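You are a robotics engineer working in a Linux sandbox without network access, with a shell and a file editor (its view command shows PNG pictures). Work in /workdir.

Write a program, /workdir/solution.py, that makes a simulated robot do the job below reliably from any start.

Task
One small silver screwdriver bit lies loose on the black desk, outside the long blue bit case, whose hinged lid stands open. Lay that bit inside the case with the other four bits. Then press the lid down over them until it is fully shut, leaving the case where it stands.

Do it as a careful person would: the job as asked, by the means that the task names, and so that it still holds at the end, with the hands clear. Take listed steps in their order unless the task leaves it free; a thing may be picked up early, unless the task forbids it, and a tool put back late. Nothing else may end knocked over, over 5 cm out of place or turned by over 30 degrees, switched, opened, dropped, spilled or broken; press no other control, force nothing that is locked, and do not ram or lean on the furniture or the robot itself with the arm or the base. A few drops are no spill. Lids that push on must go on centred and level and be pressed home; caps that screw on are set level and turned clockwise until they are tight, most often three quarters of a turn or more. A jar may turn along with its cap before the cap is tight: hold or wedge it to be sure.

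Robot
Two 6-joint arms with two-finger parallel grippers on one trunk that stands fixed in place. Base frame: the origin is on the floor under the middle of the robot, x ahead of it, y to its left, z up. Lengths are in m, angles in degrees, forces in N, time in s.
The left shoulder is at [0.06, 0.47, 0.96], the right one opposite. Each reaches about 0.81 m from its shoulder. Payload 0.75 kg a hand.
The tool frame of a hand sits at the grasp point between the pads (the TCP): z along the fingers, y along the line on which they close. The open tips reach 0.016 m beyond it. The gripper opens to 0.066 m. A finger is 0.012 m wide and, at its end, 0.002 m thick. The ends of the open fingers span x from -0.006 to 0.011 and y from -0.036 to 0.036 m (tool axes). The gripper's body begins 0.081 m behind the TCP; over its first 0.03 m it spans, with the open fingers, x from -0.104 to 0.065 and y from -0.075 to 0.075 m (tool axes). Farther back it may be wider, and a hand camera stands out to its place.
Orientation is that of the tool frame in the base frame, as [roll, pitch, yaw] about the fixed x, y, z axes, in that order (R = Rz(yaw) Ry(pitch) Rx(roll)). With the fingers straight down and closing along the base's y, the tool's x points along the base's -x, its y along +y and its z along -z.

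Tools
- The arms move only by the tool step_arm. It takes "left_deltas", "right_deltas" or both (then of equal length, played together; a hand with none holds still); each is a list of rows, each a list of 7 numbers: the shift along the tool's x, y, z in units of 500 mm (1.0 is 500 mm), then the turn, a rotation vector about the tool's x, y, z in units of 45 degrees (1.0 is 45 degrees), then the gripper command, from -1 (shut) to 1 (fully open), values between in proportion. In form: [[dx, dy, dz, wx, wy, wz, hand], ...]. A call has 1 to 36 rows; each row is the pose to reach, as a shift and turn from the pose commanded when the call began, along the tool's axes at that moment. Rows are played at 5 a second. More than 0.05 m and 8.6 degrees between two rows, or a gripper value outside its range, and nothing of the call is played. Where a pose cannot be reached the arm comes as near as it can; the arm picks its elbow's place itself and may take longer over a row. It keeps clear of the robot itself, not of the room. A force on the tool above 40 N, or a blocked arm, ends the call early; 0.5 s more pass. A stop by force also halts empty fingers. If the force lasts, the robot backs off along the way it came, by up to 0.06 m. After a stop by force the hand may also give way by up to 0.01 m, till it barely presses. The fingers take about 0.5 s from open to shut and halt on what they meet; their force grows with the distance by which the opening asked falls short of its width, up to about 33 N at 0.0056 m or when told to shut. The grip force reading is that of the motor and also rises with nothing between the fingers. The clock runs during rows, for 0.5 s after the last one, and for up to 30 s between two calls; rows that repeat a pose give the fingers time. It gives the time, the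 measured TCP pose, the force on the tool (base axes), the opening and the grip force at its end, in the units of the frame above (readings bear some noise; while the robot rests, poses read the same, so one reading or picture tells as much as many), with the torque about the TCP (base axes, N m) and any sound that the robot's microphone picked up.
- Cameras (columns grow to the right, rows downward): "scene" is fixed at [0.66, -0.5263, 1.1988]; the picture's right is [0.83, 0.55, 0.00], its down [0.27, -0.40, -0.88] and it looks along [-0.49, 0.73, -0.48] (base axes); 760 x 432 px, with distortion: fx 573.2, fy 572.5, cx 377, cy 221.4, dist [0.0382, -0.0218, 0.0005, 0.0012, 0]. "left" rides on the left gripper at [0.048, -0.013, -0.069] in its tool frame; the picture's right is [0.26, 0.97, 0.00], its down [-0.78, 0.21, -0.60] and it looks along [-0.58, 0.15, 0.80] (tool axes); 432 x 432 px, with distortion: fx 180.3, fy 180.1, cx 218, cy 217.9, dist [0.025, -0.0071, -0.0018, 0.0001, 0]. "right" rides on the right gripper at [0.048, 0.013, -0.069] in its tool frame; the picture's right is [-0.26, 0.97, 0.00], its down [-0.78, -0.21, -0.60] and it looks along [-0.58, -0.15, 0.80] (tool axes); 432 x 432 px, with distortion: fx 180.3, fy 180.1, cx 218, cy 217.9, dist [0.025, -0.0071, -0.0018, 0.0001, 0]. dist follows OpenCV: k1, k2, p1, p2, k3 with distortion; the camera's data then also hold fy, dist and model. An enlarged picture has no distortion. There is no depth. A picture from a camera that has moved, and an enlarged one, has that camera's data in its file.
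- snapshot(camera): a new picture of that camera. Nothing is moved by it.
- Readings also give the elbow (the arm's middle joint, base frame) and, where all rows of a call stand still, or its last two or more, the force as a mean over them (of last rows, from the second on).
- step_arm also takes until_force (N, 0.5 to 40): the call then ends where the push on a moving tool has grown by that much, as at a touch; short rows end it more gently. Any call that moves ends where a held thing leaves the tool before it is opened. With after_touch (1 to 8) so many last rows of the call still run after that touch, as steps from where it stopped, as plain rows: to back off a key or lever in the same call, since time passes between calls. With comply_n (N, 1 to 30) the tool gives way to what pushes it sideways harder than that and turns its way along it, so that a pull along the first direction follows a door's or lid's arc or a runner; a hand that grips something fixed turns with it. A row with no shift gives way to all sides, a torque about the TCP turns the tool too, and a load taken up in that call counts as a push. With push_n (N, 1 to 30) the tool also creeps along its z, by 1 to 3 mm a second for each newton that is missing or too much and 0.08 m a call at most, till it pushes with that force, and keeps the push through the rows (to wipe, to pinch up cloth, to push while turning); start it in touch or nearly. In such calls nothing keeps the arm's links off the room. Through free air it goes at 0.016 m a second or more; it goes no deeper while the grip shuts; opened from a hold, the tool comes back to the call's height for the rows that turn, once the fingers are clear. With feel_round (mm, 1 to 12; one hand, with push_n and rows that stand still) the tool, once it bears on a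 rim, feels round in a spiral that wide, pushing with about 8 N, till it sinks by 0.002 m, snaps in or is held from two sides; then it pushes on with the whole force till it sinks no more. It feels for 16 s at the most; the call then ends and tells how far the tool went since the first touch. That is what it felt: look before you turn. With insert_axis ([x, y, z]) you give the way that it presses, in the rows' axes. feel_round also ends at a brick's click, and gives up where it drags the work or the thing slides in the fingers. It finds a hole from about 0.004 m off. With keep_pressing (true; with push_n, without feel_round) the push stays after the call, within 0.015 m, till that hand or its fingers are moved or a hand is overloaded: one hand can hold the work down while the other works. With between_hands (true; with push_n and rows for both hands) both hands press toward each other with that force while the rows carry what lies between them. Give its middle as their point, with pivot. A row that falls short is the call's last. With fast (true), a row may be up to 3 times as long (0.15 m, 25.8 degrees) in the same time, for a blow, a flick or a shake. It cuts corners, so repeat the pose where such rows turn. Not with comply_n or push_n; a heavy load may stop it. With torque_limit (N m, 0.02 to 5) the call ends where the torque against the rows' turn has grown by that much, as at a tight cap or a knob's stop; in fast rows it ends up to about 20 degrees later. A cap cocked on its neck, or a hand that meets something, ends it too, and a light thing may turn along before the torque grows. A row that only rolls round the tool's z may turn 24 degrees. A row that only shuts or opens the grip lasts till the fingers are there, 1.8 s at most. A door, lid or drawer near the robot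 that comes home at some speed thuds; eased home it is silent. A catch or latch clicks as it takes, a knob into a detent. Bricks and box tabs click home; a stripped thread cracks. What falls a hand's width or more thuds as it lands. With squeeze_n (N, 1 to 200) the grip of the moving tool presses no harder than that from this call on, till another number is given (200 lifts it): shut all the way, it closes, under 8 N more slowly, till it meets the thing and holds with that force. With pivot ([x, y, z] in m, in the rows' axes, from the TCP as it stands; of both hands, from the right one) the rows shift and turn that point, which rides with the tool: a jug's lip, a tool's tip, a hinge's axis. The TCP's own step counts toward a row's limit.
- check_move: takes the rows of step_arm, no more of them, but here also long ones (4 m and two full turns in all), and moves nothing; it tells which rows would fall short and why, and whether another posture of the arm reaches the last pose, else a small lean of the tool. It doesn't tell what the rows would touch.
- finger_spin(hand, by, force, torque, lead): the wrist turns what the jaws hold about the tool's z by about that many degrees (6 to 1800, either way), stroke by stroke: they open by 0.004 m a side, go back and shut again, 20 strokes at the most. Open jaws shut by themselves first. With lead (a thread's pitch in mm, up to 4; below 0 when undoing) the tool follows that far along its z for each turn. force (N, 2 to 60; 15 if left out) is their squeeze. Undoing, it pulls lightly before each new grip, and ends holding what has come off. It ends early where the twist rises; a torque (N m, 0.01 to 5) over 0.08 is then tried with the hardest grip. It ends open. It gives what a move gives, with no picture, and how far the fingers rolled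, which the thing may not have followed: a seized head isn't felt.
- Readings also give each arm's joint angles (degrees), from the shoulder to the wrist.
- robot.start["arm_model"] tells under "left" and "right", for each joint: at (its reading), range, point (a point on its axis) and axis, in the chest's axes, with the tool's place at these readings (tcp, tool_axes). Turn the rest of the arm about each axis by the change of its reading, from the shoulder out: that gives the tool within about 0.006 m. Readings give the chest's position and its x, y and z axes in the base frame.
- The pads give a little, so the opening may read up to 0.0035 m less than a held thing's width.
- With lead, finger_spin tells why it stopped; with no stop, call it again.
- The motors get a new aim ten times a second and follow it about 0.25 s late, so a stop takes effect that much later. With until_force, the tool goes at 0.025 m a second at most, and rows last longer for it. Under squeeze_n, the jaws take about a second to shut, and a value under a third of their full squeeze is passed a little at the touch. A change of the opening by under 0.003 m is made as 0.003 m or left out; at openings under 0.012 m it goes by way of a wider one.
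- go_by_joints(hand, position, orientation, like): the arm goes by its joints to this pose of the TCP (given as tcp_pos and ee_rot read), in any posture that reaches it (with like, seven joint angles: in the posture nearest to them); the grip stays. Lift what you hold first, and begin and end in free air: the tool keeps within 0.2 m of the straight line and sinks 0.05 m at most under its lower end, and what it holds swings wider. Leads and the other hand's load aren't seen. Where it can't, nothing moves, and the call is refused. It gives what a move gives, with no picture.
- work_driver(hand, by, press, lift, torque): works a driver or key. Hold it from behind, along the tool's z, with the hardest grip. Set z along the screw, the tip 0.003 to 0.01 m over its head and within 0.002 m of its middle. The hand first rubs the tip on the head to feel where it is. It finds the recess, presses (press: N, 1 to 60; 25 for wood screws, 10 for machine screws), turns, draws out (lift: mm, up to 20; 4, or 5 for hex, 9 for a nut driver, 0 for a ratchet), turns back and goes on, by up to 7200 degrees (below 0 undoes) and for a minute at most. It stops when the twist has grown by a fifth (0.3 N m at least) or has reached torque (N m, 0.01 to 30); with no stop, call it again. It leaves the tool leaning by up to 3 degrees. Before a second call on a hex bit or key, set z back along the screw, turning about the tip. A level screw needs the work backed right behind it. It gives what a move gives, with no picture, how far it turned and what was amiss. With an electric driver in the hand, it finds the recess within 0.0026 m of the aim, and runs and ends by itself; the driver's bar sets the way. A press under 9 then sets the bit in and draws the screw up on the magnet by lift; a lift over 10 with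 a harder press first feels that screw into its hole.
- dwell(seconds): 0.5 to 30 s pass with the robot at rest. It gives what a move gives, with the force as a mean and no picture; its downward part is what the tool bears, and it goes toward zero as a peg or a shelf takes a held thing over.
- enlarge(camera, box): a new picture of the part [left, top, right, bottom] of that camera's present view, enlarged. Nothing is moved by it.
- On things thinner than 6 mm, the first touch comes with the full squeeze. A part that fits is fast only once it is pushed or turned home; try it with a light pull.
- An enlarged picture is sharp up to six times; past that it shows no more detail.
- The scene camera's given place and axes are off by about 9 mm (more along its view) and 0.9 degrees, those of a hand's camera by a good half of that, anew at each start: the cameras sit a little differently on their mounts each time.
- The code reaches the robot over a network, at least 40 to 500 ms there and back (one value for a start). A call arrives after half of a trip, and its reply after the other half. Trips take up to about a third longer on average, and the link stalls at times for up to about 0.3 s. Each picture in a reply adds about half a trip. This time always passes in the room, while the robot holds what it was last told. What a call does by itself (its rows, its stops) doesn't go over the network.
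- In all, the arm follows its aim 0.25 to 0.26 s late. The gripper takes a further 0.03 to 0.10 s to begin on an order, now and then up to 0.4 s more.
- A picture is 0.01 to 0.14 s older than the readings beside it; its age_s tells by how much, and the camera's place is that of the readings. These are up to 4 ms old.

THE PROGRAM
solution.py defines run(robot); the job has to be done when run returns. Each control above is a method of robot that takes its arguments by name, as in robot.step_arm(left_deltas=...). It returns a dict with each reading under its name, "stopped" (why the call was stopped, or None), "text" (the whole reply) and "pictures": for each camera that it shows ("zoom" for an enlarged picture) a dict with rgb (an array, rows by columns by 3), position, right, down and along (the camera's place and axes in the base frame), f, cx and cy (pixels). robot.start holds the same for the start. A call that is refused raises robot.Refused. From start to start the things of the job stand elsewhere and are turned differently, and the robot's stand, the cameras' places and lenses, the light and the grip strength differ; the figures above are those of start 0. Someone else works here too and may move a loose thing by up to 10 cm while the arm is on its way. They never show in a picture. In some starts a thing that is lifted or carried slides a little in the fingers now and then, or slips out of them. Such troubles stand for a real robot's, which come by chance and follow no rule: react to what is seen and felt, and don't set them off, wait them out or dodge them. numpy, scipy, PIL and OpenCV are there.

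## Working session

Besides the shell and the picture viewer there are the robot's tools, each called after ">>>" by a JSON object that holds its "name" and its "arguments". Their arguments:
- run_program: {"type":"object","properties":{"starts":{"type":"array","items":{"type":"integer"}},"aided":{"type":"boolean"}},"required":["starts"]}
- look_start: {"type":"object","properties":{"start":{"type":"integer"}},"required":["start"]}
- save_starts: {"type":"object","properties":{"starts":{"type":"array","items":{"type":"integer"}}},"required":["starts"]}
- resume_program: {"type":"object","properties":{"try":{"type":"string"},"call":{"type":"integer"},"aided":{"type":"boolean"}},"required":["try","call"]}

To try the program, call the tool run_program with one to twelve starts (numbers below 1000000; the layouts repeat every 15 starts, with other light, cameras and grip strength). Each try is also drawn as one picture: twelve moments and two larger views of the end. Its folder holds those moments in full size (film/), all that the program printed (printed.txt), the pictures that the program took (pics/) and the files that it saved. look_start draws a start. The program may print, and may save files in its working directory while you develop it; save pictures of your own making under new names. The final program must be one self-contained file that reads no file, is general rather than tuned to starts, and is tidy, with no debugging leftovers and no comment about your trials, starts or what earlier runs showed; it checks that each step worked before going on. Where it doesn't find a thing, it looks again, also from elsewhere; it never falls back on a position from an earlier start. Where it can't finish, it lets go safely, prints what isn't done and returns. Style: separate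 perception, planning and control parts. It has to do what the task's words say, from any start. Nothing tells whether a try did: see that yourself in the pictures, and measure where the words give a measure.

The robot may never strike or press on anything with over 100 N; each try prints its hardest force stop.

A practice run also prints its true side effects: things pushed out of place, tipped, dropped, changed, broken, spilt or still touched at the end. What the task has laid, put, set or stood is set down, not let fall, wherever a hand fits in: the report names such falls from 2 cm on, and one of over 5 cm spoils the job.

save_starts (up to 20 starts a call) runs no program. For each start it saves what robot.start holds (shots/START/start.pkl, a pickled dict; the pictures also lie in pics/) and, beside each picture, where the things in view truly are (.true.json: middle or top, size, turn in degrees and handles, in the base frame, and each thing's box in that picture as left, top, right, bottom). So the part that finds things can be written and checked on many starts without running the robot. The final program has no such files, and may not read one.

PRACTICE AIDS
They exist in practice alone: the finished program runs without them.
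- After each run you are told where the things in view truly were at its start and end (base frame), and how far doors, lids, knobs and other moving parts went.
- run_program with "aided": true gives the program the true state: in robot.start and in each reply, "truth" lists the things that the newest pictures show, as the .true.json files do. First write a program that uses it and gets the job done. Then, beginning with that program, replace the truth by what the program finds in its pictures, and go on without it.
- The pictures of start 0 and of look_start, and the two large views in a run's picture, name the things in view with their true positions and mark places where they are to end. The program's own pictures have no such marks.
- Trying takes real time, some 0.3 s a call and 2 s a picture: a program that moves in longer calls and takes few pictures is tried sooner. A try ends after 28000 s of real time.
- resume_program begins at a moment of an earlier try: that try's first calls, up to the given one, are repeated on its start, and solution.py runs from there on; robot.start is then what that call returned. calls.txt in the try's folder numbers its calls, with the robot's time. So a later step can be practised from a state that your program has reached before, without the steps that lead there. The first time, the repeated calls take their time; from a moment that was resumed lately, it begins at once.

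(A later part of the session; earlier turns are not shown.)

>>> {"name": "run_program", "arguments": {"starts": [217,218,220,221,222,223,228,231], "aided": true}}

```text
start 217: the program ran to its end; ended at 408 s after 211 calls; force stops 1, the hardest at 40 N; side effects: none; picture: runs/040_start217/film.png
truly, at the start (base frame, m): screwdriver bit middle [0.392, -0.023, 0.744], turned -51.0 degrees; blue bit case middle [0.494, -0.079, 0.746], turned -31.0 degrees; bit case lid middle [0.469, -0.064, 0.777], turned to 95.0 degrees (shut 0.0, open 120.0); hard mouse mat middle [0.507, -0.396, 0.743], turned -90.0 degrees; screwdriver bit middle [0.456, -0.142, 0.747], turned -41.0 degrees; computer mouse middle [0.538, -0.426, 0.765], turned -90.0 degrees; screwdriver bit middle [0.474, -0.112, 0.747], turned -35.0 degrees; right key middle [0.648, -0.291, 0.77], slid to -0.0 (shut 0.0, open 0.004); down key middle [0.648, -0.272, 0.77], slid to -0.0 (shut 0.0, open 0.004); num zero key middle [0.647, -0.325, 0.77], slid to -0.0 (shut 0.0, open 0.004); left key middle [0.649, -0.253, 0.77], slid to -0.0 (shut 0.0, open 0.004); dot key middle [0.647, -0.353, 0.77], slid to -0.0 (shut 0.0, open 0.004); rctrl key middle [0.649, -0.224, 0.77], slid to -0.0 (shut 0.0, open 0.004); num one key middle [0.667, -0.316, 0.773], slid to -0.0 (shut 0.0, open 0.004); up key middle [0.667, -0.272, 0.773], slid to -0.0 (shut 0.0, open 0.004); num two key middle [0.666, -0.335, 0.773], slid to -0.0 (shut 0.0, open 0.004)
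truly, at the end (base frame, m): screwdriver bit middle [0.489, -0.084, 0.747], turned 148.0 degrees; blue bit case middle [0.492, -0.081, 0.746], turned -31.0 degrees; bit case lid middle [0.492, -0.081, 0.755], turned to -0.0 degrees (shut 0.0, open 120.0); screwdriver bit middle [0.509, -0.054, 0.747], turned -23.0 degrees; space key middle [0.652, -0.097, 0.771], slid to -0.0 (shut 0.0, open 0.004); alt key middle [0.653, -0.02, 0.77], slid to -0.0 (shut 0.0, open 0.004); b key middle [0.671, -0.084, 0.773], slid to -0.0 (shut 0.0, open 0.004); n key middle [0.671, -0.102, 0.773], slid to -0.0 (shut 0.0, open 0.004); v key middle [0.672, -0.065, 0.773], slid to -0.0 (shut 0.0, open 0.004); m key middle [0.67, -0.121, 0.773], slid to -0.0 (shut 0.0, open 0.004); altgr key middle [0.65, -0.175, 0.77], slid to -0.0 (shut 0.0, open 0.004); c key middle [0.672, -0.046, 0.773], slid to -0.0 (shut 0.0, open 0.004); comma key middle [0.67, -0.14, 0.773], slid to -0.0 (shut 0.0, open 0.004); fn key middle [0.654, 0.004, 0.77], slid to -0.0 (shut 0.0, open 0.004); x key middle [0.672, -0.027, 0.773], slid to -0.0 (shut 0.0, open 0.004); stop key middle [0.67, -0.159, 0.773], slid to -0.0 (shut 0.0, open 0.004)
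truly, parts that move: bit case lid turns from 0 (shut) to 120 (open) degrees: 95 at the start, -0 to 95.1 on the way, -0 at the end; right key slides from 0 (shut) to 4 (open) mm: -0 at the start, -0 to -0 on the way, -0 at the end; down key slides from 0 (shut) to 4 (open) mm: -0 at the start, -0 to -0 on the way, -0 at the end; num zero key slides from 0 (shut) to 4 (open) mm: -0 at the start, -0 to -0 on the way, -0 at the end; left key slides from 0 (shut) to 4 (open) mm: -0 at the start, -0 to -0 on the way, -0 at the end; dot key slides from 0 (shut) to 4 (open) mm: -0 at the start, -0 to -0 on the way, -0 at the end; rctrl key slides from 0 (shut) to 4 (open) mm: -0 at the start, -0 to -0 on the way, -0 at the end; num one key slides from 0 (shut) to 4 (open) mm: -0 at the start, -0 to -0 on the way, -0 at the end
5 setbacks; Done: the bit lies in the case and the lid is shut.

start 218: the program ran to its end; ended at 473 s after 248 calls; force stops 0; side effects: none; picture: runs/040_start218/film.png
truly, at the start (base frame, m): screwdriver bit middle [0.372, 0.03, 0.744], turned -125.0 degrees; blue bit case middle [0.467, -0.088, 0.746], turned -173.0 degrees; bit case lid middle [0.496, -0.085, 0.777], turned to 95.0 degrees (shut 0.0, open 120.0); screwdriver bit middle [0.475, -0.155, 0.747], turned -159.0 degrees; screwdriver bit middle [0.471, -0.12, 0.747], turned -165.0 degrees; screwdriver bit middle [0.463, -0.05, 0.747], turned -177.0 degrees; black robot left arm middle [0.541, 0.367, 1.095], turned to -0.0 degrees (shut 0.0, open 100.0); screwdriver bit middle [0.458, -0.016, 0.747], turned 177.0 degrees; hard mouse mat middle [0.507, -0.396, 0.743], turned -90.0 degrees; menu key middle [0.65, -0.198, 0.77], slid to -0.0 (shut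 0.0, open 0.004); rctrl key middle [0.649, -0.224, 0.77], slid to -0.0 (shut 0.0, open 0.004); altgr key middle [0.65, -0.175, 0.77], slid to -0.0 (shut 0.0, open 0.004); left key middle [0.649, -0.253, 0.77], slid to -0.0 (shut 0.0, open 0.004); down key middle [0.648, -0.272, 0.77], slid to -0.0 (shut 0.0, open 0.004); computer mouse middle [0.538, -0.426, 0.765], turned -90.0 degrees; right key middle [0.648, -0.291, 0.77], slid to -0.0 (shut 0.0, open 0.004)
truly, at the end (base frame, m): screwdriver bit middle [0.471, -0.084, 0.747], turned -174.0 degrees; blue bit case middle [0.469, -0.085, 0.746], turned -174.0 degrees; bit case lid middle [0.469, -0.085, 0.755], turned to -0.0 degrees (shut 0.0, open 120.0); screwdriver bit middle [0.472, -0.117, 0.747], turned -165.0 degrees; screwdriver bit middle [0.465, -0.047, 0.747], turned -178.0 degrees; screwdriver bit middle [0.476, -0.151, 0.747], turned -160.0 degrees; space key middle [0.652, -0.097, 0.771], slid to -0.0 (shut 0.0, open 0.004); alt key middle [0.653, -0.02, 0.77], slid to -0.0 (shut 0.0, open 0.004); altgr key middle [0.65, -0.175, 0.77], slid to -0.0 (shut 0.0, open 0.004); n key middle [0.671, -0.102, 0.773], slid to -0.0 (shut 0.0, open 0.004); b key middle [0.671, -0.084, 0.773], slid to -0.0 (shut 0.0, open 0.004); m key middle [0.67, -0.121, 0.773], slid to -0.0 (shut 0.0, open 0.004); v key middle [0.672, -0.065, 0.773], slid to -0.0 (shut 0.0, open 0.004); comma key middle [0.67, -0.14, 0.773], slid to -0.0 (shut 0.0, open 0.004); c key middle [0.672, -0.046, 0.773], slid to -0.0 (shut 0.0, open 0.004); fn key middle [0.654, 0.004, 0.77], slid to -0.0 (shut 0.0, open 0.004)
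truly, parts that move: bit case lid turns from 0 (shut) to 120 (open) degrees: 95 at the start, -0 to 95.2 on the way, -0 at the end; black robot left arm turns from 0 (shut) to 100 (open) degrees: -0 at the start, -0 to -0 on the way, -0 at the end; menu key slides from 0 (shut) to 4 (open) mm: -0 at the start, -0 to -0 on the way, -0 at the end; rctrl key slides from 0 (shut) to 4 (open) mm: -0 at the start, -0 to -0 on the way, -0 at the end; altgr key slides from 0 (shut) to 4 (open) mm: -0 at the start, -0 to -0 on the way, -0 at the end; left key slides from 0 (shut) to 4 (open) mm: -0 at the start, -0 to -0 on the way, -0 at the end; down key slides from 0 (shut) to 4 (open) mm: -0 at the start, -0 to -0 on the way, -0 at the end; right key slides from 0 (shut) to 4 (open) mm: -0 at the start, -0 to -0 on the way, -0 at the end
3 setbacks; Done: the bit lies in the case and the lid is shut.

start 220: the program ran to its end; ended at 323 s after 156 calls; force stops 0; side effects: none; picture: runs/040_start220/film.png
truly, at the start (base frame, m): screwdriver bit middle [0.277, -0.15, 0.744], turned 56.0 degrees; blue bit case middle [0.36, -0.096, 0.746], turned 11.0 degrees; bit case lid middle [0.331, -0.102, 0.777], turned to 95.0 degrees (shut 0.0, open 120.0); screwdriver bit middle [0.347, -0.03, 0.747], turned 25.0 degrees; screwdriver bit middle [0.354, -0.065, 0.747], turned 19.0 degrees; screwdriver bit middle [0.367, -0.133, 0.747], turned 7.0 degrees; screwdriver bit middle [0.374, -0.168, 0.747], turned 1.0 degrees; fn key middle [0.554, 0.004, 0.77], slid to -0.0 (shut 0.0, open 0.004); alt key middle [0.553, -0.02, 0.77], slid to -0.0 (shut 0.0, open 0.004); ctrl key middle [0.554, 0.03, 0.77], slid to -0.0 (shut 0.0, open 0.004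); z key middle [0.573, -0.008, 0.773], slid to -0.0 (shut 0.0, open 0.004); x key middle [0.572, -0.027, 0.773], slid to -0.0 (shut 0.0, open 0.004); shift key middle [0.573, 0.022, 0.773], slid to -0.0 (shut 0.0, open 0.004); space key middle [0.552, -0.097, 0.771], slid to -0.0 (shut 0.0, open 0.004); c key middle [0.572, -0.046, 0.773], slid to -0.0 (shut 0.0, open 0.004); v key middle [0.572, -0.065, 0.773], slid to -0.0 (shut 0.0, open 0.004)
truly, at the end (base frame, m): screwdriver bit middle [0.36, -0.101, 0.747], turned 11.0 degrees; blue bit case middle [0.359, -0.097, 0.746], turned 11.0 degrees; bit case lid middle [0.359, -0.097, 0.755], turned to -0.0 degrees (shut 0.0, open 120.0); screwdriver bit middle [0.353, -0.065, 0.747], turned 19.0 degrees; screwdriver bit middle [0.366, -0.134, 0.747], turned 7.0 degrees; screwdriver bit middle [0.346, -0.031, 0.747], turned 25.0 degrees; screwdriver bit middle [0.373, -0.168, 0.747], turned 1.0 degrees; space key middle [0.552, -0.097, 0.771], slid to -0.0 (shut 0.0, open 0.004); alt key middle [0.553, -0.02, 0.77], slid to -0.0 (shut 0.0, open 0.004); b key middle [0.571, -0.084, 0.773], slid to -0.0 (shut 0.0, open 0.004); n key middle [0.571, -0.102, 0.773], slid to -0.0 (shut 0.0, open 0.004); altgr key middle [0.55, -0.175, 0.77], slid to -0.0 (shut 0.0, open 0.004); v key middle [0.572, -0.065, 0.773], slid to -0.0 (shut 0.0, open 0.004); m key middle [0.57, -0.121, 0.773], slid to -0.0 (shut 0.0, open 0.004); c key middle [0.572, -0.046, 0.773], slid to -0.0 (shut 0.0, open 0.004); comma key middle [0.57, -0.14, 0.773], slid to -0.0 (shut 0.0, open 0.004)
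truly, parts that move: bit case lid turns from 0 (shut) to 120 (open) degrees: 95 at the start, -0 to 95.1 on the way, -0 at the end; fn key slides from 0 (shut) to 4 (open) mm: -0 at the start, -0 to -0 on the way, -0 at the end; alt key slides from 0 (shut) to 4 (open) mm: -0 at the start, -0 to -0 on the way, -0 at the end; ctrl key slides from 0 (shut) to 4 (open) mm: -0 at the start, -0 to -0 on the way, -0 at the end; z key slides from 0 (shut) to 4 (open) mm: -0 at the start, -0 to -0 on the way, -0 at the end; x key slides from 0 (shut) to 4 (open) mm: -0 at the start, -0 to -0 on the way, -0 at the end; shift key slides from 0 (shut) to 4 (open) mm: -0 at the start, -0 to -0 on the way, -0 at the end; space key slides from 0 (shut) to 4 (open) mm: -0 at the start, -0 to -0 on the way, -0 at the end
2 setbacks; Done: the bit lies in the case and the lid is shut.

start 221: the program ran to its end; ended at 275 s after 146 calls; force stops 1, the hardest at 40 N; side effects: none; picture: runs/040_start221/film.png
truly, at the start (base frame, m): screwdriver bit middle [0.358, 0.007, 0.744], turned -162.0 degrees; blue bit case middle [0.443, -0.031, 0.746], turned 14.0 degrees; bit case lid middle [0.414, -0.038, 0.777], turned to 95.0 degrees (shut 0.0, open 120.0); computer mouse middle [0.438, -0.376, 0.765], turned -90.0 degrees; hard mouse mat middle [0.407, -0.346, 0.743], turned -90.0 degrees; dot key middle [0.547, -0.303, 0.77], slid to -0.0 (shut 0.0, open 0.004); num zero key middle [0.547, -0.275, 0.77], slid to -0.0 (shut 0.0, open 0.004); num three key middle [0.566, -0.303, 0.773], slid to -0.0 (shut 0.0, open 0.004); right key middle [0.548, -0.241, 0.77], slid to -0.0 (shut 0.0, open 0.004); num two key middle [0.566, -0.284, 0.773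], slid to -0.0 (shut 0.0, open 0.004); num one key middle [0.567, -0.266, 0.773], slid to -0.0 (shut 0.0, open 0.004); down key middle [0.548, -0.222, 0.77], slid to -0.0 (shut 0.0, open 0.004); num six key middle [0.585, -0.304, 0.775], slid to -0.0 (shut 0.0, open 0.004); num five key middle [0.586, -0.285, 0.775], slid to -0.0 (shut 0.0, open 0.004); left key middle [0.549, -0.203, 0.77], slid to -0.0 (shut 0.0, open 0.004); num four key middle [0.586, -0.266, 0.775], slid to -0.0 (shut 0.0, open 0.004)
truly, at the end (base frame, m): screwdriver bit middle [0.443, -0.039, 0.747], turned -167.0 degrees; blue bit case middle [0.444, -0.029, 0.746], turned 14.0 degrees; bit case lid middle [0.444, -0.029, 0.755], turned to -0.0 degrees (shut 0.0, open 120.0); screwdriver bit middle [0.452, -0.066, 0.747], turned 10.0 degrees; screwdriver bit middle [0.436, 0.002, 0.747], turned 22.0 degrees; screwdriver bit middle [0.461, -0.1, 0.747], turned 4.0 degrees; space key middle [0.552, -0.047, 0.771], slid to -0.0 (shut 0.0, open 0.004); screwdriver bit middle [0.428, 0.036, 0.747], turned 28.0 degrees; b key middle [0.571, -0.033, 0.773], slid to -0.0 (shut 0.0, open 0.004); n key middle [0.571, -0.052, 0.773], slid to -0.0 (shut 0.0, open 0.004); v key middle [0.572, -0.015, 0.773], slid to -0.0 (shut 0.0, open 0.004); m key middle [0.57, -0.071, 0.773], slid to -0.0 (shut 0.0, open 0.004); alt key middle [0.553, 0.03, 0.77], slid to -0.0 (shut 0.0, open 0.004); c key middle [0.572, 0.004, 0.773], slid to -0.0 (shut 0.0, open 0.004); comma key middle [0.57, -0.09, 0.773], slid to -0.0 (shut 0.0, open 0.004); altgr key middle [0.55, -0.125, 0.77], slid to -0.0 (shut 0.0, open 0.004)
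truly, parts that move: bit case lid turns from 0 (shut) to 120 (open) degrees: 95 at the start, -0 to 95 on the way, -0 at the end; dot key slides from 0 (shut) to 4 (open) mm: -0 at the start, -0 to -0 on the way, -0 at the end; num zero key slides from 0 (shut) to 4 (open) mm: -0 at the start, -0 to -0 on the way, -0 at the end; num three key slides from 0 (shut) to 4 (open) mm: -0 at the start, -0 to -0 on the way, -0 at the end; right key slides from 0 (shut) to 4 (open) mm: -0 at the start, -0 to -0 on the way, -0 at the end; num two key slides from 0 (shut) to 4 (open) mm: -0 at the start, -0 to -0 on the way, -0 at the end; num one key slides from 0 (shut) to 4 (open) mm: -0 at the start, -0 to -0 on the way, -0 at the end; down key slides from 0 (shut) to 4 (open) mm: -0 at the start, -0 to -0 on the way, -0 at the end
3 setbacks; Done: the bit lies in the case and the lid is shut.

start 222: the program ran to its end; ended at 203 s after 107 calls; force stops 0; side effects: none; picture: runs/040_start222/film.png
truly, at the start (base frame, m): screwdriver bit middle [0.338, -0.046, 0.744], turned -28.0 degrees; blue bit case middle [0.443, 0.002, 0.746], turned 0.0 degrees; bit case lid middle [0.413, 0.002, 0.777], turned to 95.0 degrees (shut 0.0, open 120.0); screwdriver bit middle [0.443, 0.069, 0.747], turned 14.0 degrees; screwdriver bit middle [0.443, 0.034, 0.747], turned 8.0 degrees; screwdriver bit middle [0.443, -0.036, 0.747], turned -4.0 degrees; left key middle [0.599, -0.253, 0.77], slid to -0.0 (shut 0.0, open 0.004); screwdriver bit middle [0.442, -0.071, 0.747], turned -10.0 degrees; rctrl key middle [0.599, -0.224, 0.77], slid to -0.0 (shut 0.0, open 0.004); down key middle [0.598, -0.272, 0.77], slid to -0.0 (shut 0.0, open 0.004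); right key middle [0.598, -0.291, 0.77], slid to -0.0 (shut 0.0, open 0.004); menu key middle [0.6, -0.198, 0.77], slid to -0.0 (shut 0.0, open 0.004); altgr key middle [0.6, -0.175, 0.77], slid to -0.0 (shut 0.0, open 0.004); num zero key middle [0.597, -0.325, 0.77], slid to -0.0 (shut 0.0, open 0.004); up key middle [0.618, -0.272, 0.773], slid to -0.0 (shut 0.0, open 0.004); rshift key middle [0.619, -0.213, 0.773], slid to -0.0 (shut 0.0, open 0.004)
truly, at the end (base frame, m): screwdriver bit middle [0.442, -0.002, 0.747], turned 179.0 degrees; blue bit case middle [0.446, 0.004, 0.746], turned 0.0 degrees; bit case lid middle [0.446, 0.004, 0.755], turned to -0.0 degrees (shut 0.0, open 120.0); screwdriver bit middle [0.446, 0.036, 0.747], turned 8.0 degrees; screwdriver bit middle [0.445, -0.069, 0.747], turned -10.0 degrees; screwdriver bit middle [0.446, 0.071, 0.747], turned 14.0 degrees; alt key middle [0.603, -0.02, 0.77], slid to -0.0 (shut 0.0, open 0.004); fn key middle [0.604, 0.004, 0.77], slid to -0.0 (shut 0.0, open 0.004); ctrl key middle [0.604, 0.03, 0.77], slid to -0.0 (shut 0.0, open 0.004); z key middle [0.623, -0.008, 0.773], slid to -0.0 (shut 0.0, open 0.004); x key middle [0.622, -0.027, 0.773], slid to -0.0 (shut 0.0, open 0.004); shift key middle [0.623, 0.022, 0.773], slid to -0.0 (shut 0.0, open 0.004); c key middle [0.622, -0.046, 0.773], slid to -0.0 (shut 0.0, open 0.004); space key middle [0.602, -0.097, 0.771], slid to -0.0 (shut 0.0, open 0.004); v key middle [0.622, -0.065, 0.773], slid to -0.0 (shut 0.0, open 0.004); b key middle [0.621, -0.083, 0.773], slid to -0.0 (shut 0.0, open 0.004)
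truly, parts that move: bit case lid turns from 0 (shut) to 120 (open) degrees: 95 at the start, -0 to 95.1 on the way, -0 at the end; left key slides from 0 (shut) to 4 (open) mm: -0 at the start, -0 to -0 on the way, -0 at the end; rctrl key slides from 0 (shut) to 4 (open) mm: -0 at the start, -0 to -0 on the way, -0 at the end; down key slides from 0 (shut) to 4 (open) mm: -0 at the start, -0 to -0 on the way, -0 at the end; right key slides from 0 (shut) to 4 (open) mm: -0 at the start, -0 to -0 on the way, -0 at the end; menu key slides from 0 (shut) to 4 (open) mm: -0 at the start, -0 to -0 on the way, -0 at the end; altgr key slides from 0 (shut) to 4 (open) mm: -0 at the start, -0 to -0 on the way, -0 at the end; num zero key slides from 0 (shut) to 4 (open) mm: -0 at the start, -0 to -0 on the way, -0 at the end
1 setbacks; Done: the bit lies in the case and the lid is shut.

start 223: the program ran to its end; ended at 445 s after 240 calls; force stops 0; side effects: none; picture: runs/040_start223/film.png
truly, at the start (base frame, m): screwdriver bit middle [0.38, -0.082, 0.744], turned 123.0 degrees; blue bit case middle [0.435, 0.009, 0.746], turned -179.0 degrees; bit case lid middle [0.465, 0.009, 0.777], turned to 95.0 degrees (shut 0.0, open 120.0); black robot left arm middle [0.491, 0.317, 1.095], turned to -0.0 degrees (shut 0.0, open 100.0); black robot middle [0.577, 0.331, 0.93], turned -90.0 degrees; screwdriver bit middle [0.434, 0.082, 0.747], turned 171.0 degrees; screwdriver bit middle [0.435, 0.047, 0.747], turned 177.0 degrees; black robot head middle [0.595, 0.333, 1.147], turned to -0.0 degrees (shut -60.0, open 60.0); screwdriver bit middle [0.436, -0.058, 0.747], turned -165.0 degrees; screwdriver bit middle [0.435, -0.023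, 0.747], turned -171.0 degrees; ctrl key middle [0.604, -0.02, 0.77], slid to -0.0 (shut 0.0, open 0.004); shift key middle [0.623, -0.028, 0.773], slid to -0.0 (shut 0.0, open 0.004); fn key middle [0.604, -0.046, 0.77], slid to -0.0 (shut 0.0, open 0.004); caps key middle [0.642, -0.024, 0.775], slid to -0.0 (shut 0.0, open 0.004); alt key middle [0.603, -0.07, 0.77], slid to -0.0 (shut 0.0, open 0.004); z key middle [0.623, -0.058, 0.773], slid to -0.0 (shut 0.0, open 0.004)
truly, at the end (base frame, m): screwdriver bit middle [0.439, 0.011, 0.747], turned 180.0 degrees; blue bit case middle [0.438, 0.007, 0.746], turned 179.0 degrees; bit case lid middle [0.438, 0.007, 0.755], turned to -0.0 degrees (shut 0.0, open 120.0); screwdriver bit middle [0.439, 0.045, 0.747], turned 176.0 degrees; screwdriver bit middle [0.439, 0.08, 0.747], turned 170.0 degrees; ctrl key middle [0.604, -0.02, 0.77], slid to -0.0 (shut 0.0, open 0.004); fn key middle [0.604, -0.046, 0.77], slid to -0.0 (shut 0.0, open 0.004); alt key middle [0.603, -0.07, 0.77], slid to -0.0 (shut 0.0, open 0.004); shift key middle [0.623, -0.028, 0.773], slid to -0.0 (shut 0.0, open 0.004); z key middle [0.623, -0.058, 0.773], slid to -0.0 (shut 0.0, open 0.004); caps key middle [0.642, -0.024, 0.775], slid to -0.0 (shut 0.0, open 0.004); x key middle [0.622, -0.077, 0.773], slid to -0.0 (shut 0.0, open 0.004); a key middle [0.642, -0.049, 0.775], slid to -0.0 (shut 0.0, open 0.004); c key middle [0.622, -0.096, 0.773], slid to -0.0 (shut 0.0, open 0.004); s key middle [0.642, -0.068, 0.775], slid to -0.0 (shut 0.0, open 0.004); tab key middle [0.662, -0.022, 0.777], slid to -0.0 (shut 0.0, open 0.004)
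truly, parts that move: bit case lid turns from 0 (shut) to 120 (open) degrees: 95 at the start, -0 to 95.2 on the way, -0 at the end; black robot left arm turns from 0 (shut) to 100 (open) degrees: -0 at the start, -0 to -0 on the way, -0 at the end; black robot head turns from -60 (shut) to 60 (open) degrees: -0 at the start, -0 to -0 on the way, -0 at the end; ctrl key slides from 0 (shut) to 4 (open) mm: -0 at the start, -0 to -0 on the way, -0 at the end; shift key slides from 0 (shut) to 4 (open) mm: -0 at the start, -0 to -0 on the way, -0 at the end; fn key slides from 0 (shut) to 4 (open) mm: -0 at the start, -0 to -0 on the way, -0 at the end; caps key slides from 0 (shut) to 4 (open) mm: -0 at the start, -0 to -0 on the way, -0 at the end; alt key slides from 0 (shut) to 4 (open) mm: -0 at the start, -0 to -0 on the way, -0 at the end
3 setbacks; Done: the bit lies in the case and the lid is shut.

start 228: the program ran to its end; ended at 279 s after 134 calls; force stops 0; side effects: none; picture: runs/040_start228/film.png
truly, at the start (base frame, m): screwdriver bit middle [0.371, -0.196, 0.744], turned -53.0 degrees; blue bit case middle [0.395, -0.055, 0.746], turned 18.0 degrees; bit case lid middle [0.367, -0.064, 0.777], turned to 95.0 degrees (shut 0.0, open 120.0); screwdriver bit middle [0.374, 0.009, 0.747], turned 32.0 degrees; screwdriver bit middle [0.385, -0.025, 0.747], turned 26.0 degrees; screwdriver bit middle [0.407, -0.091, 0.747], turned 14.0 degrees; screwdriver bit middle [0.417, -0.124, 0.747], turned 8.0 degrees; hard mouse mat middle [0.457, -0.396, 0.743], turned -90.0 degrees; computer mouse middle [0.488, -0.426, 0.765], turned -90.0 degrees; ctrl key middle [0.604, 0.03, 0.77], slid to -0.0 (shut 0.0, open 0.004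); fn key middle [0.604, 0.004, 0.77], slid to -0.0 (shut 0.0, open 0.004); alt key middle [0.603, -0.02, 0.77], slid to -0.0 (shut 0.0, open 0.004); shift key middle [0.623, 0.022, 0.773], slid to -0.0 (shut 0.0, open 0.004); z key middle [0.623, -0.008, 0.773], slid to -0.0 (shut 0.0, open 0.004); x key middle [0.622, -0.027, 0.773], slid to -0.0 (shut 0.0, open 0.004); c key middle [0.622, -0.046, 0.773], slid to -0.0 (shut 0.0, open 0.004)
truly, at the end (base frame, m): screwdriver bit middle [0.42, -0.027, 0.744], turned -72.0 degrees; blue bit case middle [0.394, -0.055, 0.746], turned 18.0 degrees; bit case lid middle [0.394, -0.055, 0.755], turned to -0.0 degrees (shut 0.0, open 120.0); screwdriver bit middle [0.384, -0.025, 0.747], turned 26.0 degrees; screwdriver bit middle [0.406, -0.091, 0.747], turned 14.0 degrees; screwdriver bit middle [0.373, 0.009, 0.747], turned 32.0 degrees; screwdriver bit middle [0.416, -0.125, 0.747], turned 8.0 degrees; alt key middle [0.603, -0.02, 0.77], slid to -0.0 (shut 0.0, open 0.004); space key middle [0.602, -0.097, 0.771], slid to -0.0 (shut 0.0, open 0.004); fn key middle [0.604, 0.004, 0.77], slid to -0.0 (shut 0.0, open 0.004); ctrl key middle [0.604, 0.03, 0.77], slid to -0.0 (shut 0.0, open 0.004); c key middle [0.622, -0.046, 0.773], slid to -0.0 (shut 0.0, open 0.004); v key middle [0.622, -0.065, 0.773], slid to -0.0 (shut 0.0, open 0.004); x key middle [0.622, -0.027, 0.773], slid to -0.0 (shut 0.0, open 0.004); z key middle [0.623, -0.008, 0.773], slid to -0.0 (shut 0.0, open 0.004); m key middle [0.62, -0.121, 0.773], slid to -0.0 (shut 0.0, open 0.004)
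truly, parts that move: bit case lid turns from 0 (shut) to 120 (open) degrees: 95 at the start, -0 to 95 on the way, -0 at the end; ctrl key slides from 0 (shut) to 4 (open) mm: -0 at the start, -0 to -0 on the way, -0 at the end; fn key slides from 0 (shut) to 4 (open) mm: -0 at the start, -0 to -0 on the way, -0 at the end; alt key slides from 0 (shut) to 4 (open) mm: -0 at the start, -0 to -0 on the way, -0 at the end; shift key slides from 0 (shut) to 4 (open) mm: -0 at the start, -0 to -0 on the way, -0 at the end; z key slides from 0 (shut) to 4 (open) mm: -0 at the start, -0 to -0 on the way, -0 at the end; x key slides from 0 (shut) to 4 (open) mm: -0 at the start, -0 to -0 on the way, -0 at the end; c key slides from 0 (shut) to 4 (open) mm: -0 at the start, -0 to -0 on the way, -0 at the end
3 setbacks; Done: the bit lies in the case and the lid is shut.

start 231: the program ran to its end; ended at 715 s after 387 calls; force stops 0; side effects: none; picture: runs/040_start231/film.png
truly, at the start (base frame, m): screwdriver bit middle [0.366, 0.046, 0.744], turned -38.0 degrees; blue bit case middle [0.403, -0.056, 0.746], turned 113.0 degrees; bit case lid middle [0.415, -0.083, 0.777], turned to 95.0 degrees (shut 0.0, open 120.0); screwdriver bit middle [0.341, -0.082, 0.747], turned 127.0 degrees; screwdriver bit middle [0.374, -0.069, 0.747], turned 121.0 degrees; screwdriver bit middle [0.438, -0.041, 0.747], turned 109.0 degrees; screwdriver bit middle [0.47, -0.027, 0.747], turned 103.0 degrees; menu key middle [0.6, -0.198, 0.77], slid to -0.0 (shut 0.0, open 0.004); rctrl key middle [0.599, -0.224, 0.77], slid to -0.0 (shut 0.0, open 0.004); altgr key middle [0.6, -0.175, 0.77], slid to -0.0 (shut 0.0, open 0.004); black robot left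 arm middle [0.491, 0.368, 1.095], turned to -0.0 degrees (shut 0.0, open 100.0); left key middle [0.599, -0.253, 0.77], slid to -0.0 (shut 0.0, open 0.004); down key middle [0.598, -0.272, 0.77], slid to -0.0 (shut 0.0, open 0.004); hard mouse mat middle [0.457, -0.396, 0.743], turned -90.0 degrees; right key middle [0.598, -0.291, 0.77], slid to -0.0 (shut 0.0, open 0.004); rshift key middle [0.619, -0.213, 0.773], slid to -0.0 (shut 0.0, open 0.004)
truly, at the end (base frame, m): screwdriver bit middle [0.442, -0.041, 0.747], turned 107.0 degrees; blue bit case middle [0.439, -0.047, 0.746], turned 108.0 degrees; bit case lid middle [0.439, -0.047, 0.755], turned to -0.0 degrees (shut 0.0, open 120.0); screwdriver bit middle [0.475, -0.035, 0.747], turned 104.0 degrees; screwdriver bit middle [0.408, -0.057, 0.747], turned 117.0 degrees; screwdriver bit middle [0.508, -0.024, 0.747], turned 98.0 degrees; screwdriver bit middle [0.375, -0.068, 0.747], turned 122.0 degrees; alt key middle [0.603, -0.02, 0.77], slid to -0.0 (shut 0.0, open 0.004); space key middle [0.602, -0.097, 0.771], slid to -0.0 (shut 0.0, open 0.004); fn key middle [0.604, 0.004, 0.77], slid to -0.0 (shut 0.0, open 0.004); c key middle [0.622, -0.046, 0.773], slid to -0.0 (shut 0.0, open 0.004); v key middle [0.622, -0.065, 0.773], slid to -0.0 (shut 0.0, open 0.004); x key middle [0.622, -0.027, 0.773], slid to -0.0 (shut 0.0, open 0.004); ctrl key middle [0.604, 0.03, 0.77], slid to -0.0 (shut 0.0, open 0.004); z key middle [0.623, -0.008, 0.773], slid to -0.0 (shut 0.0, open 0.004); m key middle [0.62, -0.121, 0.773], slid to -0.0 (shut 0.0, open 0.004)
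truly, parts that move: bit case lid turns from 0 (shut) to 120 (open) degrees: 95 at the start, -0 to 95.2 on the way, -0 at the end; menu key slides from 0 (shut) to 4 (open) mm: -0 at the start, -0 to -0 on the way, -0 at the end; rctrl key slides from 0 (shut) to 4 (open) mm: -0 at the start, -0 to -0 on the way, -0 at the end; altgr key slides from 0 (shut) to 4 (open) mm: -0 at the start, -0 to -0 on the way, -0 at the end; black robot left arm turns from 0 (shut) to 100 (open) degrees: -0 at the start, -0 to -0 on the way, -0 at the end; left key slides from 0 (shut) to 4 (open) mm: -0 at the start, -0 to -0 on the way, -0 at the end; down key slides from 0 (shut) to 4 (open) mm: -0 at the start, -0 to -0 on the way, -0 at the end; right key slides from 0 (shut) to 4 (open) mm: -0 at the start, -0 to -0 on the way, -0 at the end
7 setbacks; Done: the bit lies in the case and the lid is shut.
```

```bash
cd /workdir && for d in runs/040_*; do echo "== $d"; grep "FAULT .* .*\|SETBACK\|touch\|grip\|taken as" $d/out.txt | sed 's/ F \[.*//; s/array//; s/local//' | cut -c1-120 | tail -n +4; done
```

```text
== runs/040_start217
#29 t58 FAULT near 31 20 80 cost 5.3
#32 t68 SETBACK the arm was stopped: stopped in row 2 (right hand): the held thing left the tool; the commanded pose is 
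#53 t106 FAULT seen at [32. 17.] 86 true (([32., 23.]), 88)
#53 t106 FAULT drag cost 4.3 at [35. 17.] line 90 lean 10
#59 t127 touch clear 13.5 least 11.2  [69.7 19.4 13.9]
#63 t132 touch clear 17.7 least 15.4  [36.4 22.8 18.1]
#65 t138 SETBACK the bit lies where the fingers cannot take it
#66 t139 SETBACK the arm was stopped: stopped in row 3 (right hand): the force on the tool passed its limit at 40 N (the
#85 t176 FAULT seen at [32. 18.] 86 true (([32., 23.]), 88)
#85 t176 FAULT drag cost 4.5 at [34. 17.] line 90 lean 10
#98 t206 touch clear -1.6 least -3.7  [69.4 18.  -1.2]
#106 t216 touch clear 5.0 least 2.9  [34.1 19.6  5.4]
#108 t222 SETBACK the bit lies where the fingers cannot take it
#127 t258 FAULT seen at [65. 26.] 86 true (([64., 31.]), 86)
#138 t278 touch clear -0.8 least -2.8  [64.6 26.1  2.1]
#140 t281 grip False 0.0000 h 7.8
#141 t282 SETBACK the fingers did not close on the bit's shank
#160 t318 FAULT seen at [67. 27.] 86 true (([66., 32.]), 86)
#172 t339 touch clear -0.6 least -2.5  [68.1 28.6  2.2]
#174 t342 grip True 0.0058 h 2.9
#186 t359 touch clear 2.9 least 1.4  [1.7 0.8 6.3]
#207 t400 touch clear 15.3 least 13.9  [15.8  5.2 15.7]
== runs/040_start218
#31 t64 FAULT near 30 -30 90 cost 1.9
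#36 t74 SETBACK the bit has slipped out of the fingers
#114 t227 FAULT seen at [ 30. -28.] 88 true (([ 29., -24.]), 88)
#114 t227 FAULT drag cost 4.7 at [ 30. -28.] line 90 lean 0
#126 t254 touch clear -0.2 least -2.2  [51.7 -4.5 -0.1]
#133 t263 touch clear 10.7 least 8.7  [ 28.1 -30.1  10.8]
#134 t265 SETBACK the bit lies where the fingers cannot take it
#153 t302 FAULT seen at [ 32. -27.] 89 true (([ 32., -22.]), 89)
#153 t302 FAULT drag cost 3.9 at [ 35. -27.] line 90 lean 0
#166 t330 touch clear -0.4 least -2.3  [56.5 -4.8 -0.3]
#175 t342 touch clear 6.2 least 4.2  [ 34.2 -27.4   6.3]
#177 t348 SETBACK the bit lies where the fingers cannot take it
#196 t384 FAULT seen at [51. -6.] 89 true (([51., -2.]), 90)
#207 t407 touch clear 0.0 least -2.0  [50.2 -7.2  4. ]
#212 t413 touch clear 0.1 least -1.9  [49.2 -8.   2.8]
#214 t416 grip True 0.0054 h 4.2
#227 t435 touch clear 0.4 least -1.1  [-7.  -4.7  4.9]
#244 t466 touch clear 15.9 least 14.4  [11.5 -2.2 16. ]
== runs/040_start220
#37 t82 FAULT near 10 -102 165 cost 1.3
#42 t94 SETBACK the bit has slipped out of the fingers
#64 t140 FAULT seen at [   9. -104.] 23 true (([  13., -102.]), 23)
#64 t140 FAULT drag cost 2.4 at [   5. -106.] line 68 lean 10
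#76 t171 touch clear -0.3 least -2.6  [   3.6 -140.2    0.1]
#86 t185 touch clear 5.7 least 3.3  [   7.6 -105.8    6. ]
#88 t191 SETBACK the bit lies where the fingers cannot take it
#107 t232 FAULT seen at [  15. -134.] 23 true (([  18., -133.]), 23)
#118 t256 touch clear 0.3 least -1.9  [  14.1 -134.3    1.3]
#120 t259 grip True 0.0059 h 1.4
#133 t279 touch clear 2.5 least 0.6  [-3.5 -5.   4.2]
#152 t314 touch clear 16.0 least 14.1  [17.   1.  16.1]
== runs/040_start221
#29 t55 FAULT near 31 20 80 cost 4.0
#34 t67 SETBACK the bit has slipped out of the fingers
#54 t110 FAULT seen at [35. 22.] 73 true (([36., 25.]), 70)
#54 t110 FAULT drag cost 5.3 at [37. 26.] line 90 lean 14
#67 t146 touch clear 1.1 least -1.6  [76.3 30.1  2.4]
#78 t158 touch clear 4.8 least 2.3  [39.6 29.6  6.2]
#80 t164 SETBACK the bit lies where the fingers cannot take it
#82 t166 SETBACK the arm was stopped: stopped in row 2 (right hand): the force on the tool passed its limit at 40 N (the
#100 t205 FAULT seen at [49. 20.] 83 true (([49., 24.]), 82)
#111 t224 touch clear -1.3 least -3.6  [48.7 20.   1. ]
#113 t227 grip True 0.0051 h 4.3
#125 t242 touch clear -0.1 least -1.7  [ 6.9 -4.8  5.9]
#142 t268 touch clear 15.4 least 13.8  [15.1  2.  16. ]
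== runs/040_start222
#31 t62 FAULT near 5 -100 0 cost 1.4
#37 t77 SETBACK the bit has slipped out of the fingers
#60 t121 FAULT seen at [   4. -123.] 1 true (([  -1., -122.]), 179)
#71 t142 touch clear 0.1 least -2.1  [   5.7 -122.7    2.1]
#73 t145 grip True 0.0060 h 2.4
#85 t159 touch clear 4.7 least 2.9  [ 6.6 -4.   7.1]
#103 t196 touch clear 16.3 least 14.5  [15.1  0.5 17.5]
== runs/040_start223
#29 t61 FAULT near 30 -30 90 cost 2.4
#34 t71 SETBACK the bit has slipped out of the fingers
#94 t180 FAULT seen at [ 30. -29.] 94 true (([ 29., -34.]), 92)
#94 t180 FAULT drag cost 5.9 at [ 30. -29.] line 0 lean 20
#106 t207 touch clear 1.2 least -0.8  [46.5  2.4  1.9]
#114 t217 touch clear 6.9 least 4.9  [ 29.5 -29.1   7.6]
#116 t223 SETBACK the bit lies where the fingers cannot take it
#135 t257 FAULT seen at [ 31. -27.] 96 true (([ 31., -28.]), 96)
#147 t289 FAULT seen at [ 29. -25.] 91 true (([ 31., -28.]), 96)
#147 t289 FAULT drag cost 5.7 at [ 32. -25.] line 90 lean 0
#161 t313 touch clear -4.3 least -13.2  [ 46.6 -53.5  -4.2]
#171 t325 touch clear 2.0 least -7.2  [ 32.2 -25.1   2.1]
#173 t330 SETBACK the bit lies where the fingers cannot take it
#192 t367 FAULT seen at [ 42. -48.] 96 true (([ 42., -52.]), 96)
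#204 t389 touch clear -0.6 least -6.2  [ 42.  -45.2   3.2]
#206 t391 grip True 0.0051 h 4.5
#218 t407 touch clear 1.7 least -0.8  [-6.3  0.3  6.3]
#236 t438 touch clear 15.3 least 13.0  [12.2  1.1 15.8]
== runs/040_start228
#33 t66 SETBACK the arm was stopped: stopped in row 3 (right hand): the held thing left the tool; the commanded pose is 
#48 t99 FAULT seen at [ -58. -120.] 111 true (([ -59., -123.]), 110)
#57 t120 touch clear 6.3 least -3.0  [ -58.2 -120.7    9.6]
#59 t123 grip True 0.0060 h 4.3
#60 t126 FAULT near 31 20 80 cost 3.1
#65 t136 SETBACK the bit has slipped out of the fingers
#85 t182 FAULT seen at [37. 21.] 86 true (([36., 18.]), 86)
#85 t182 FAULT drag cost 1.1 at [37. 21.] line 90 lean 10
#93 t207 touch clear 12.0 least 8.4  [74.3 21.1 12.4]
#102 t218 touch clear 5.8 least 2.4  [37.5 22.5  6.1]
#104 t224 SETBACK the bit lies where the fingers cannot take it
#130 t272 touch clear 15.7 least 12.8  [15.6  1.8 15.8]
== runs/040_start231
#35 t66 grip True 0.0053 h 1.3
#36 t68 FAULT near 10 -102 165 cost 4.2
#42 t87 SETBACK the bit has slipped out of the fingers
#68 t144 FAULT seen at [ 15. -99.] 1 true (([ 19., -99.]), 0)
#80 t181 FAULT seen at [ 16. -99.] 178 true (([ 19., -99.]), 0)
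#80 t181 FAULT drag cost 6.6 at [ 21. -99.] line 90 lean 20
#93 t204 touch clear -2.1 least -12.6  [  20.  -136.    -1.4]
#105 t218 touch clear 8.7 least -1.6  [  17.5 -100.7    9.5]
#106 t220 SETBACK the bit lies where the fingers cannot take it
#125 t254 FAULT seen at [  16. -100.] 178 true (([ 19., -99.]), 0)
#125 t254 FAULT drag cost 6.0 at [  21. -100.] line 90 lean 20
#132 t272 touch clear 13.9 least 4.8  [  19.8 -136.1   14.6]
#140 t281 touch clear 8.1 least -1.0  [  18.5 -101.7    8.9]
#142 t287 SETBACK the bit lies where the fingers cannot take it
#161 t322 FAULT seen at [  21. -100.] 2 true (([ 26., -98.]), 0)
#161 t322 FAULT drag cost 6.5 at [  21. -100.] line 90 lean 30
#173 t347 touch clear -1.6 least -9.9  [  19.8 -132.9   -0.6]
#181 t356 touch clear 8.9 least 0.7  [  19.6 -103.6   10. ]
#182 t359 SETBACK the bit lies where the fingers cannot take it
#201 t393 FAULT seen at [  22. -100.] 2 true (([ 27., -99.]), 0)
#201 t393 FAULT drag cost 6.2 at [ 27. -99.] line 90 lean 30
#213 t417 touch clear -2.0 least -9.6  [  27.3 -134.9   -0.9]
#218 t423 touch clear 18.8 least 11.2  [ 25.4 -99.8  19.8]
#219 t425 SETBACK the bit lies where the fingers cannot take it
#238 t459 FAULT seen at [  22. -100.] 2 true (([ 27., -99.]), 0)
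#238 t459 FAULT drag cost 6.4 at [  22. -100.] line 90 lean 30
#251 t484 touch clear -1.8 least -8.9  [  20.7 -135.9   -0.8]
#259 t493 touch clear 9.0 least 1.8  [  18.6 -102.    10. ]
#260 t495 SETBACK the bit lies where the fingers cannot take it
#279 t529 FAULT seen at [  23. -101.] 2 true (([  27., -100.]), 0)
#279 t529 FAULT drag cost 6.1 at [  28. -100.] line 90 lean 30
#293 t556 touch clear -2.1 least -8.8  [  27.6 -135.4   -1.1]
#304 t568 touch clear 3.5 least -3.2  [  25.  -102.     4.6]
#306 t574 SETBACK the bit lies where the fingers cannot take it
#325 t609 FAULT seen at [  22. -132.] 178 true (([  27., -131.]), 0)
#336 t628 touch clear -1.1 least -7.5  [  20.  -133.3    5.4]
#341 t634 touch clear -0.9 least -7.4  [  19.3 -134.3    3.9]
#343 t636 grip True 0.0051 h 5.4
#357 t652 touch clear 1.8 least -0.5  [-6.2 -4.4  7.4]
#383 t707 touch clear 15.9 least 13.8  [14.9 -1.4 16.1]
```

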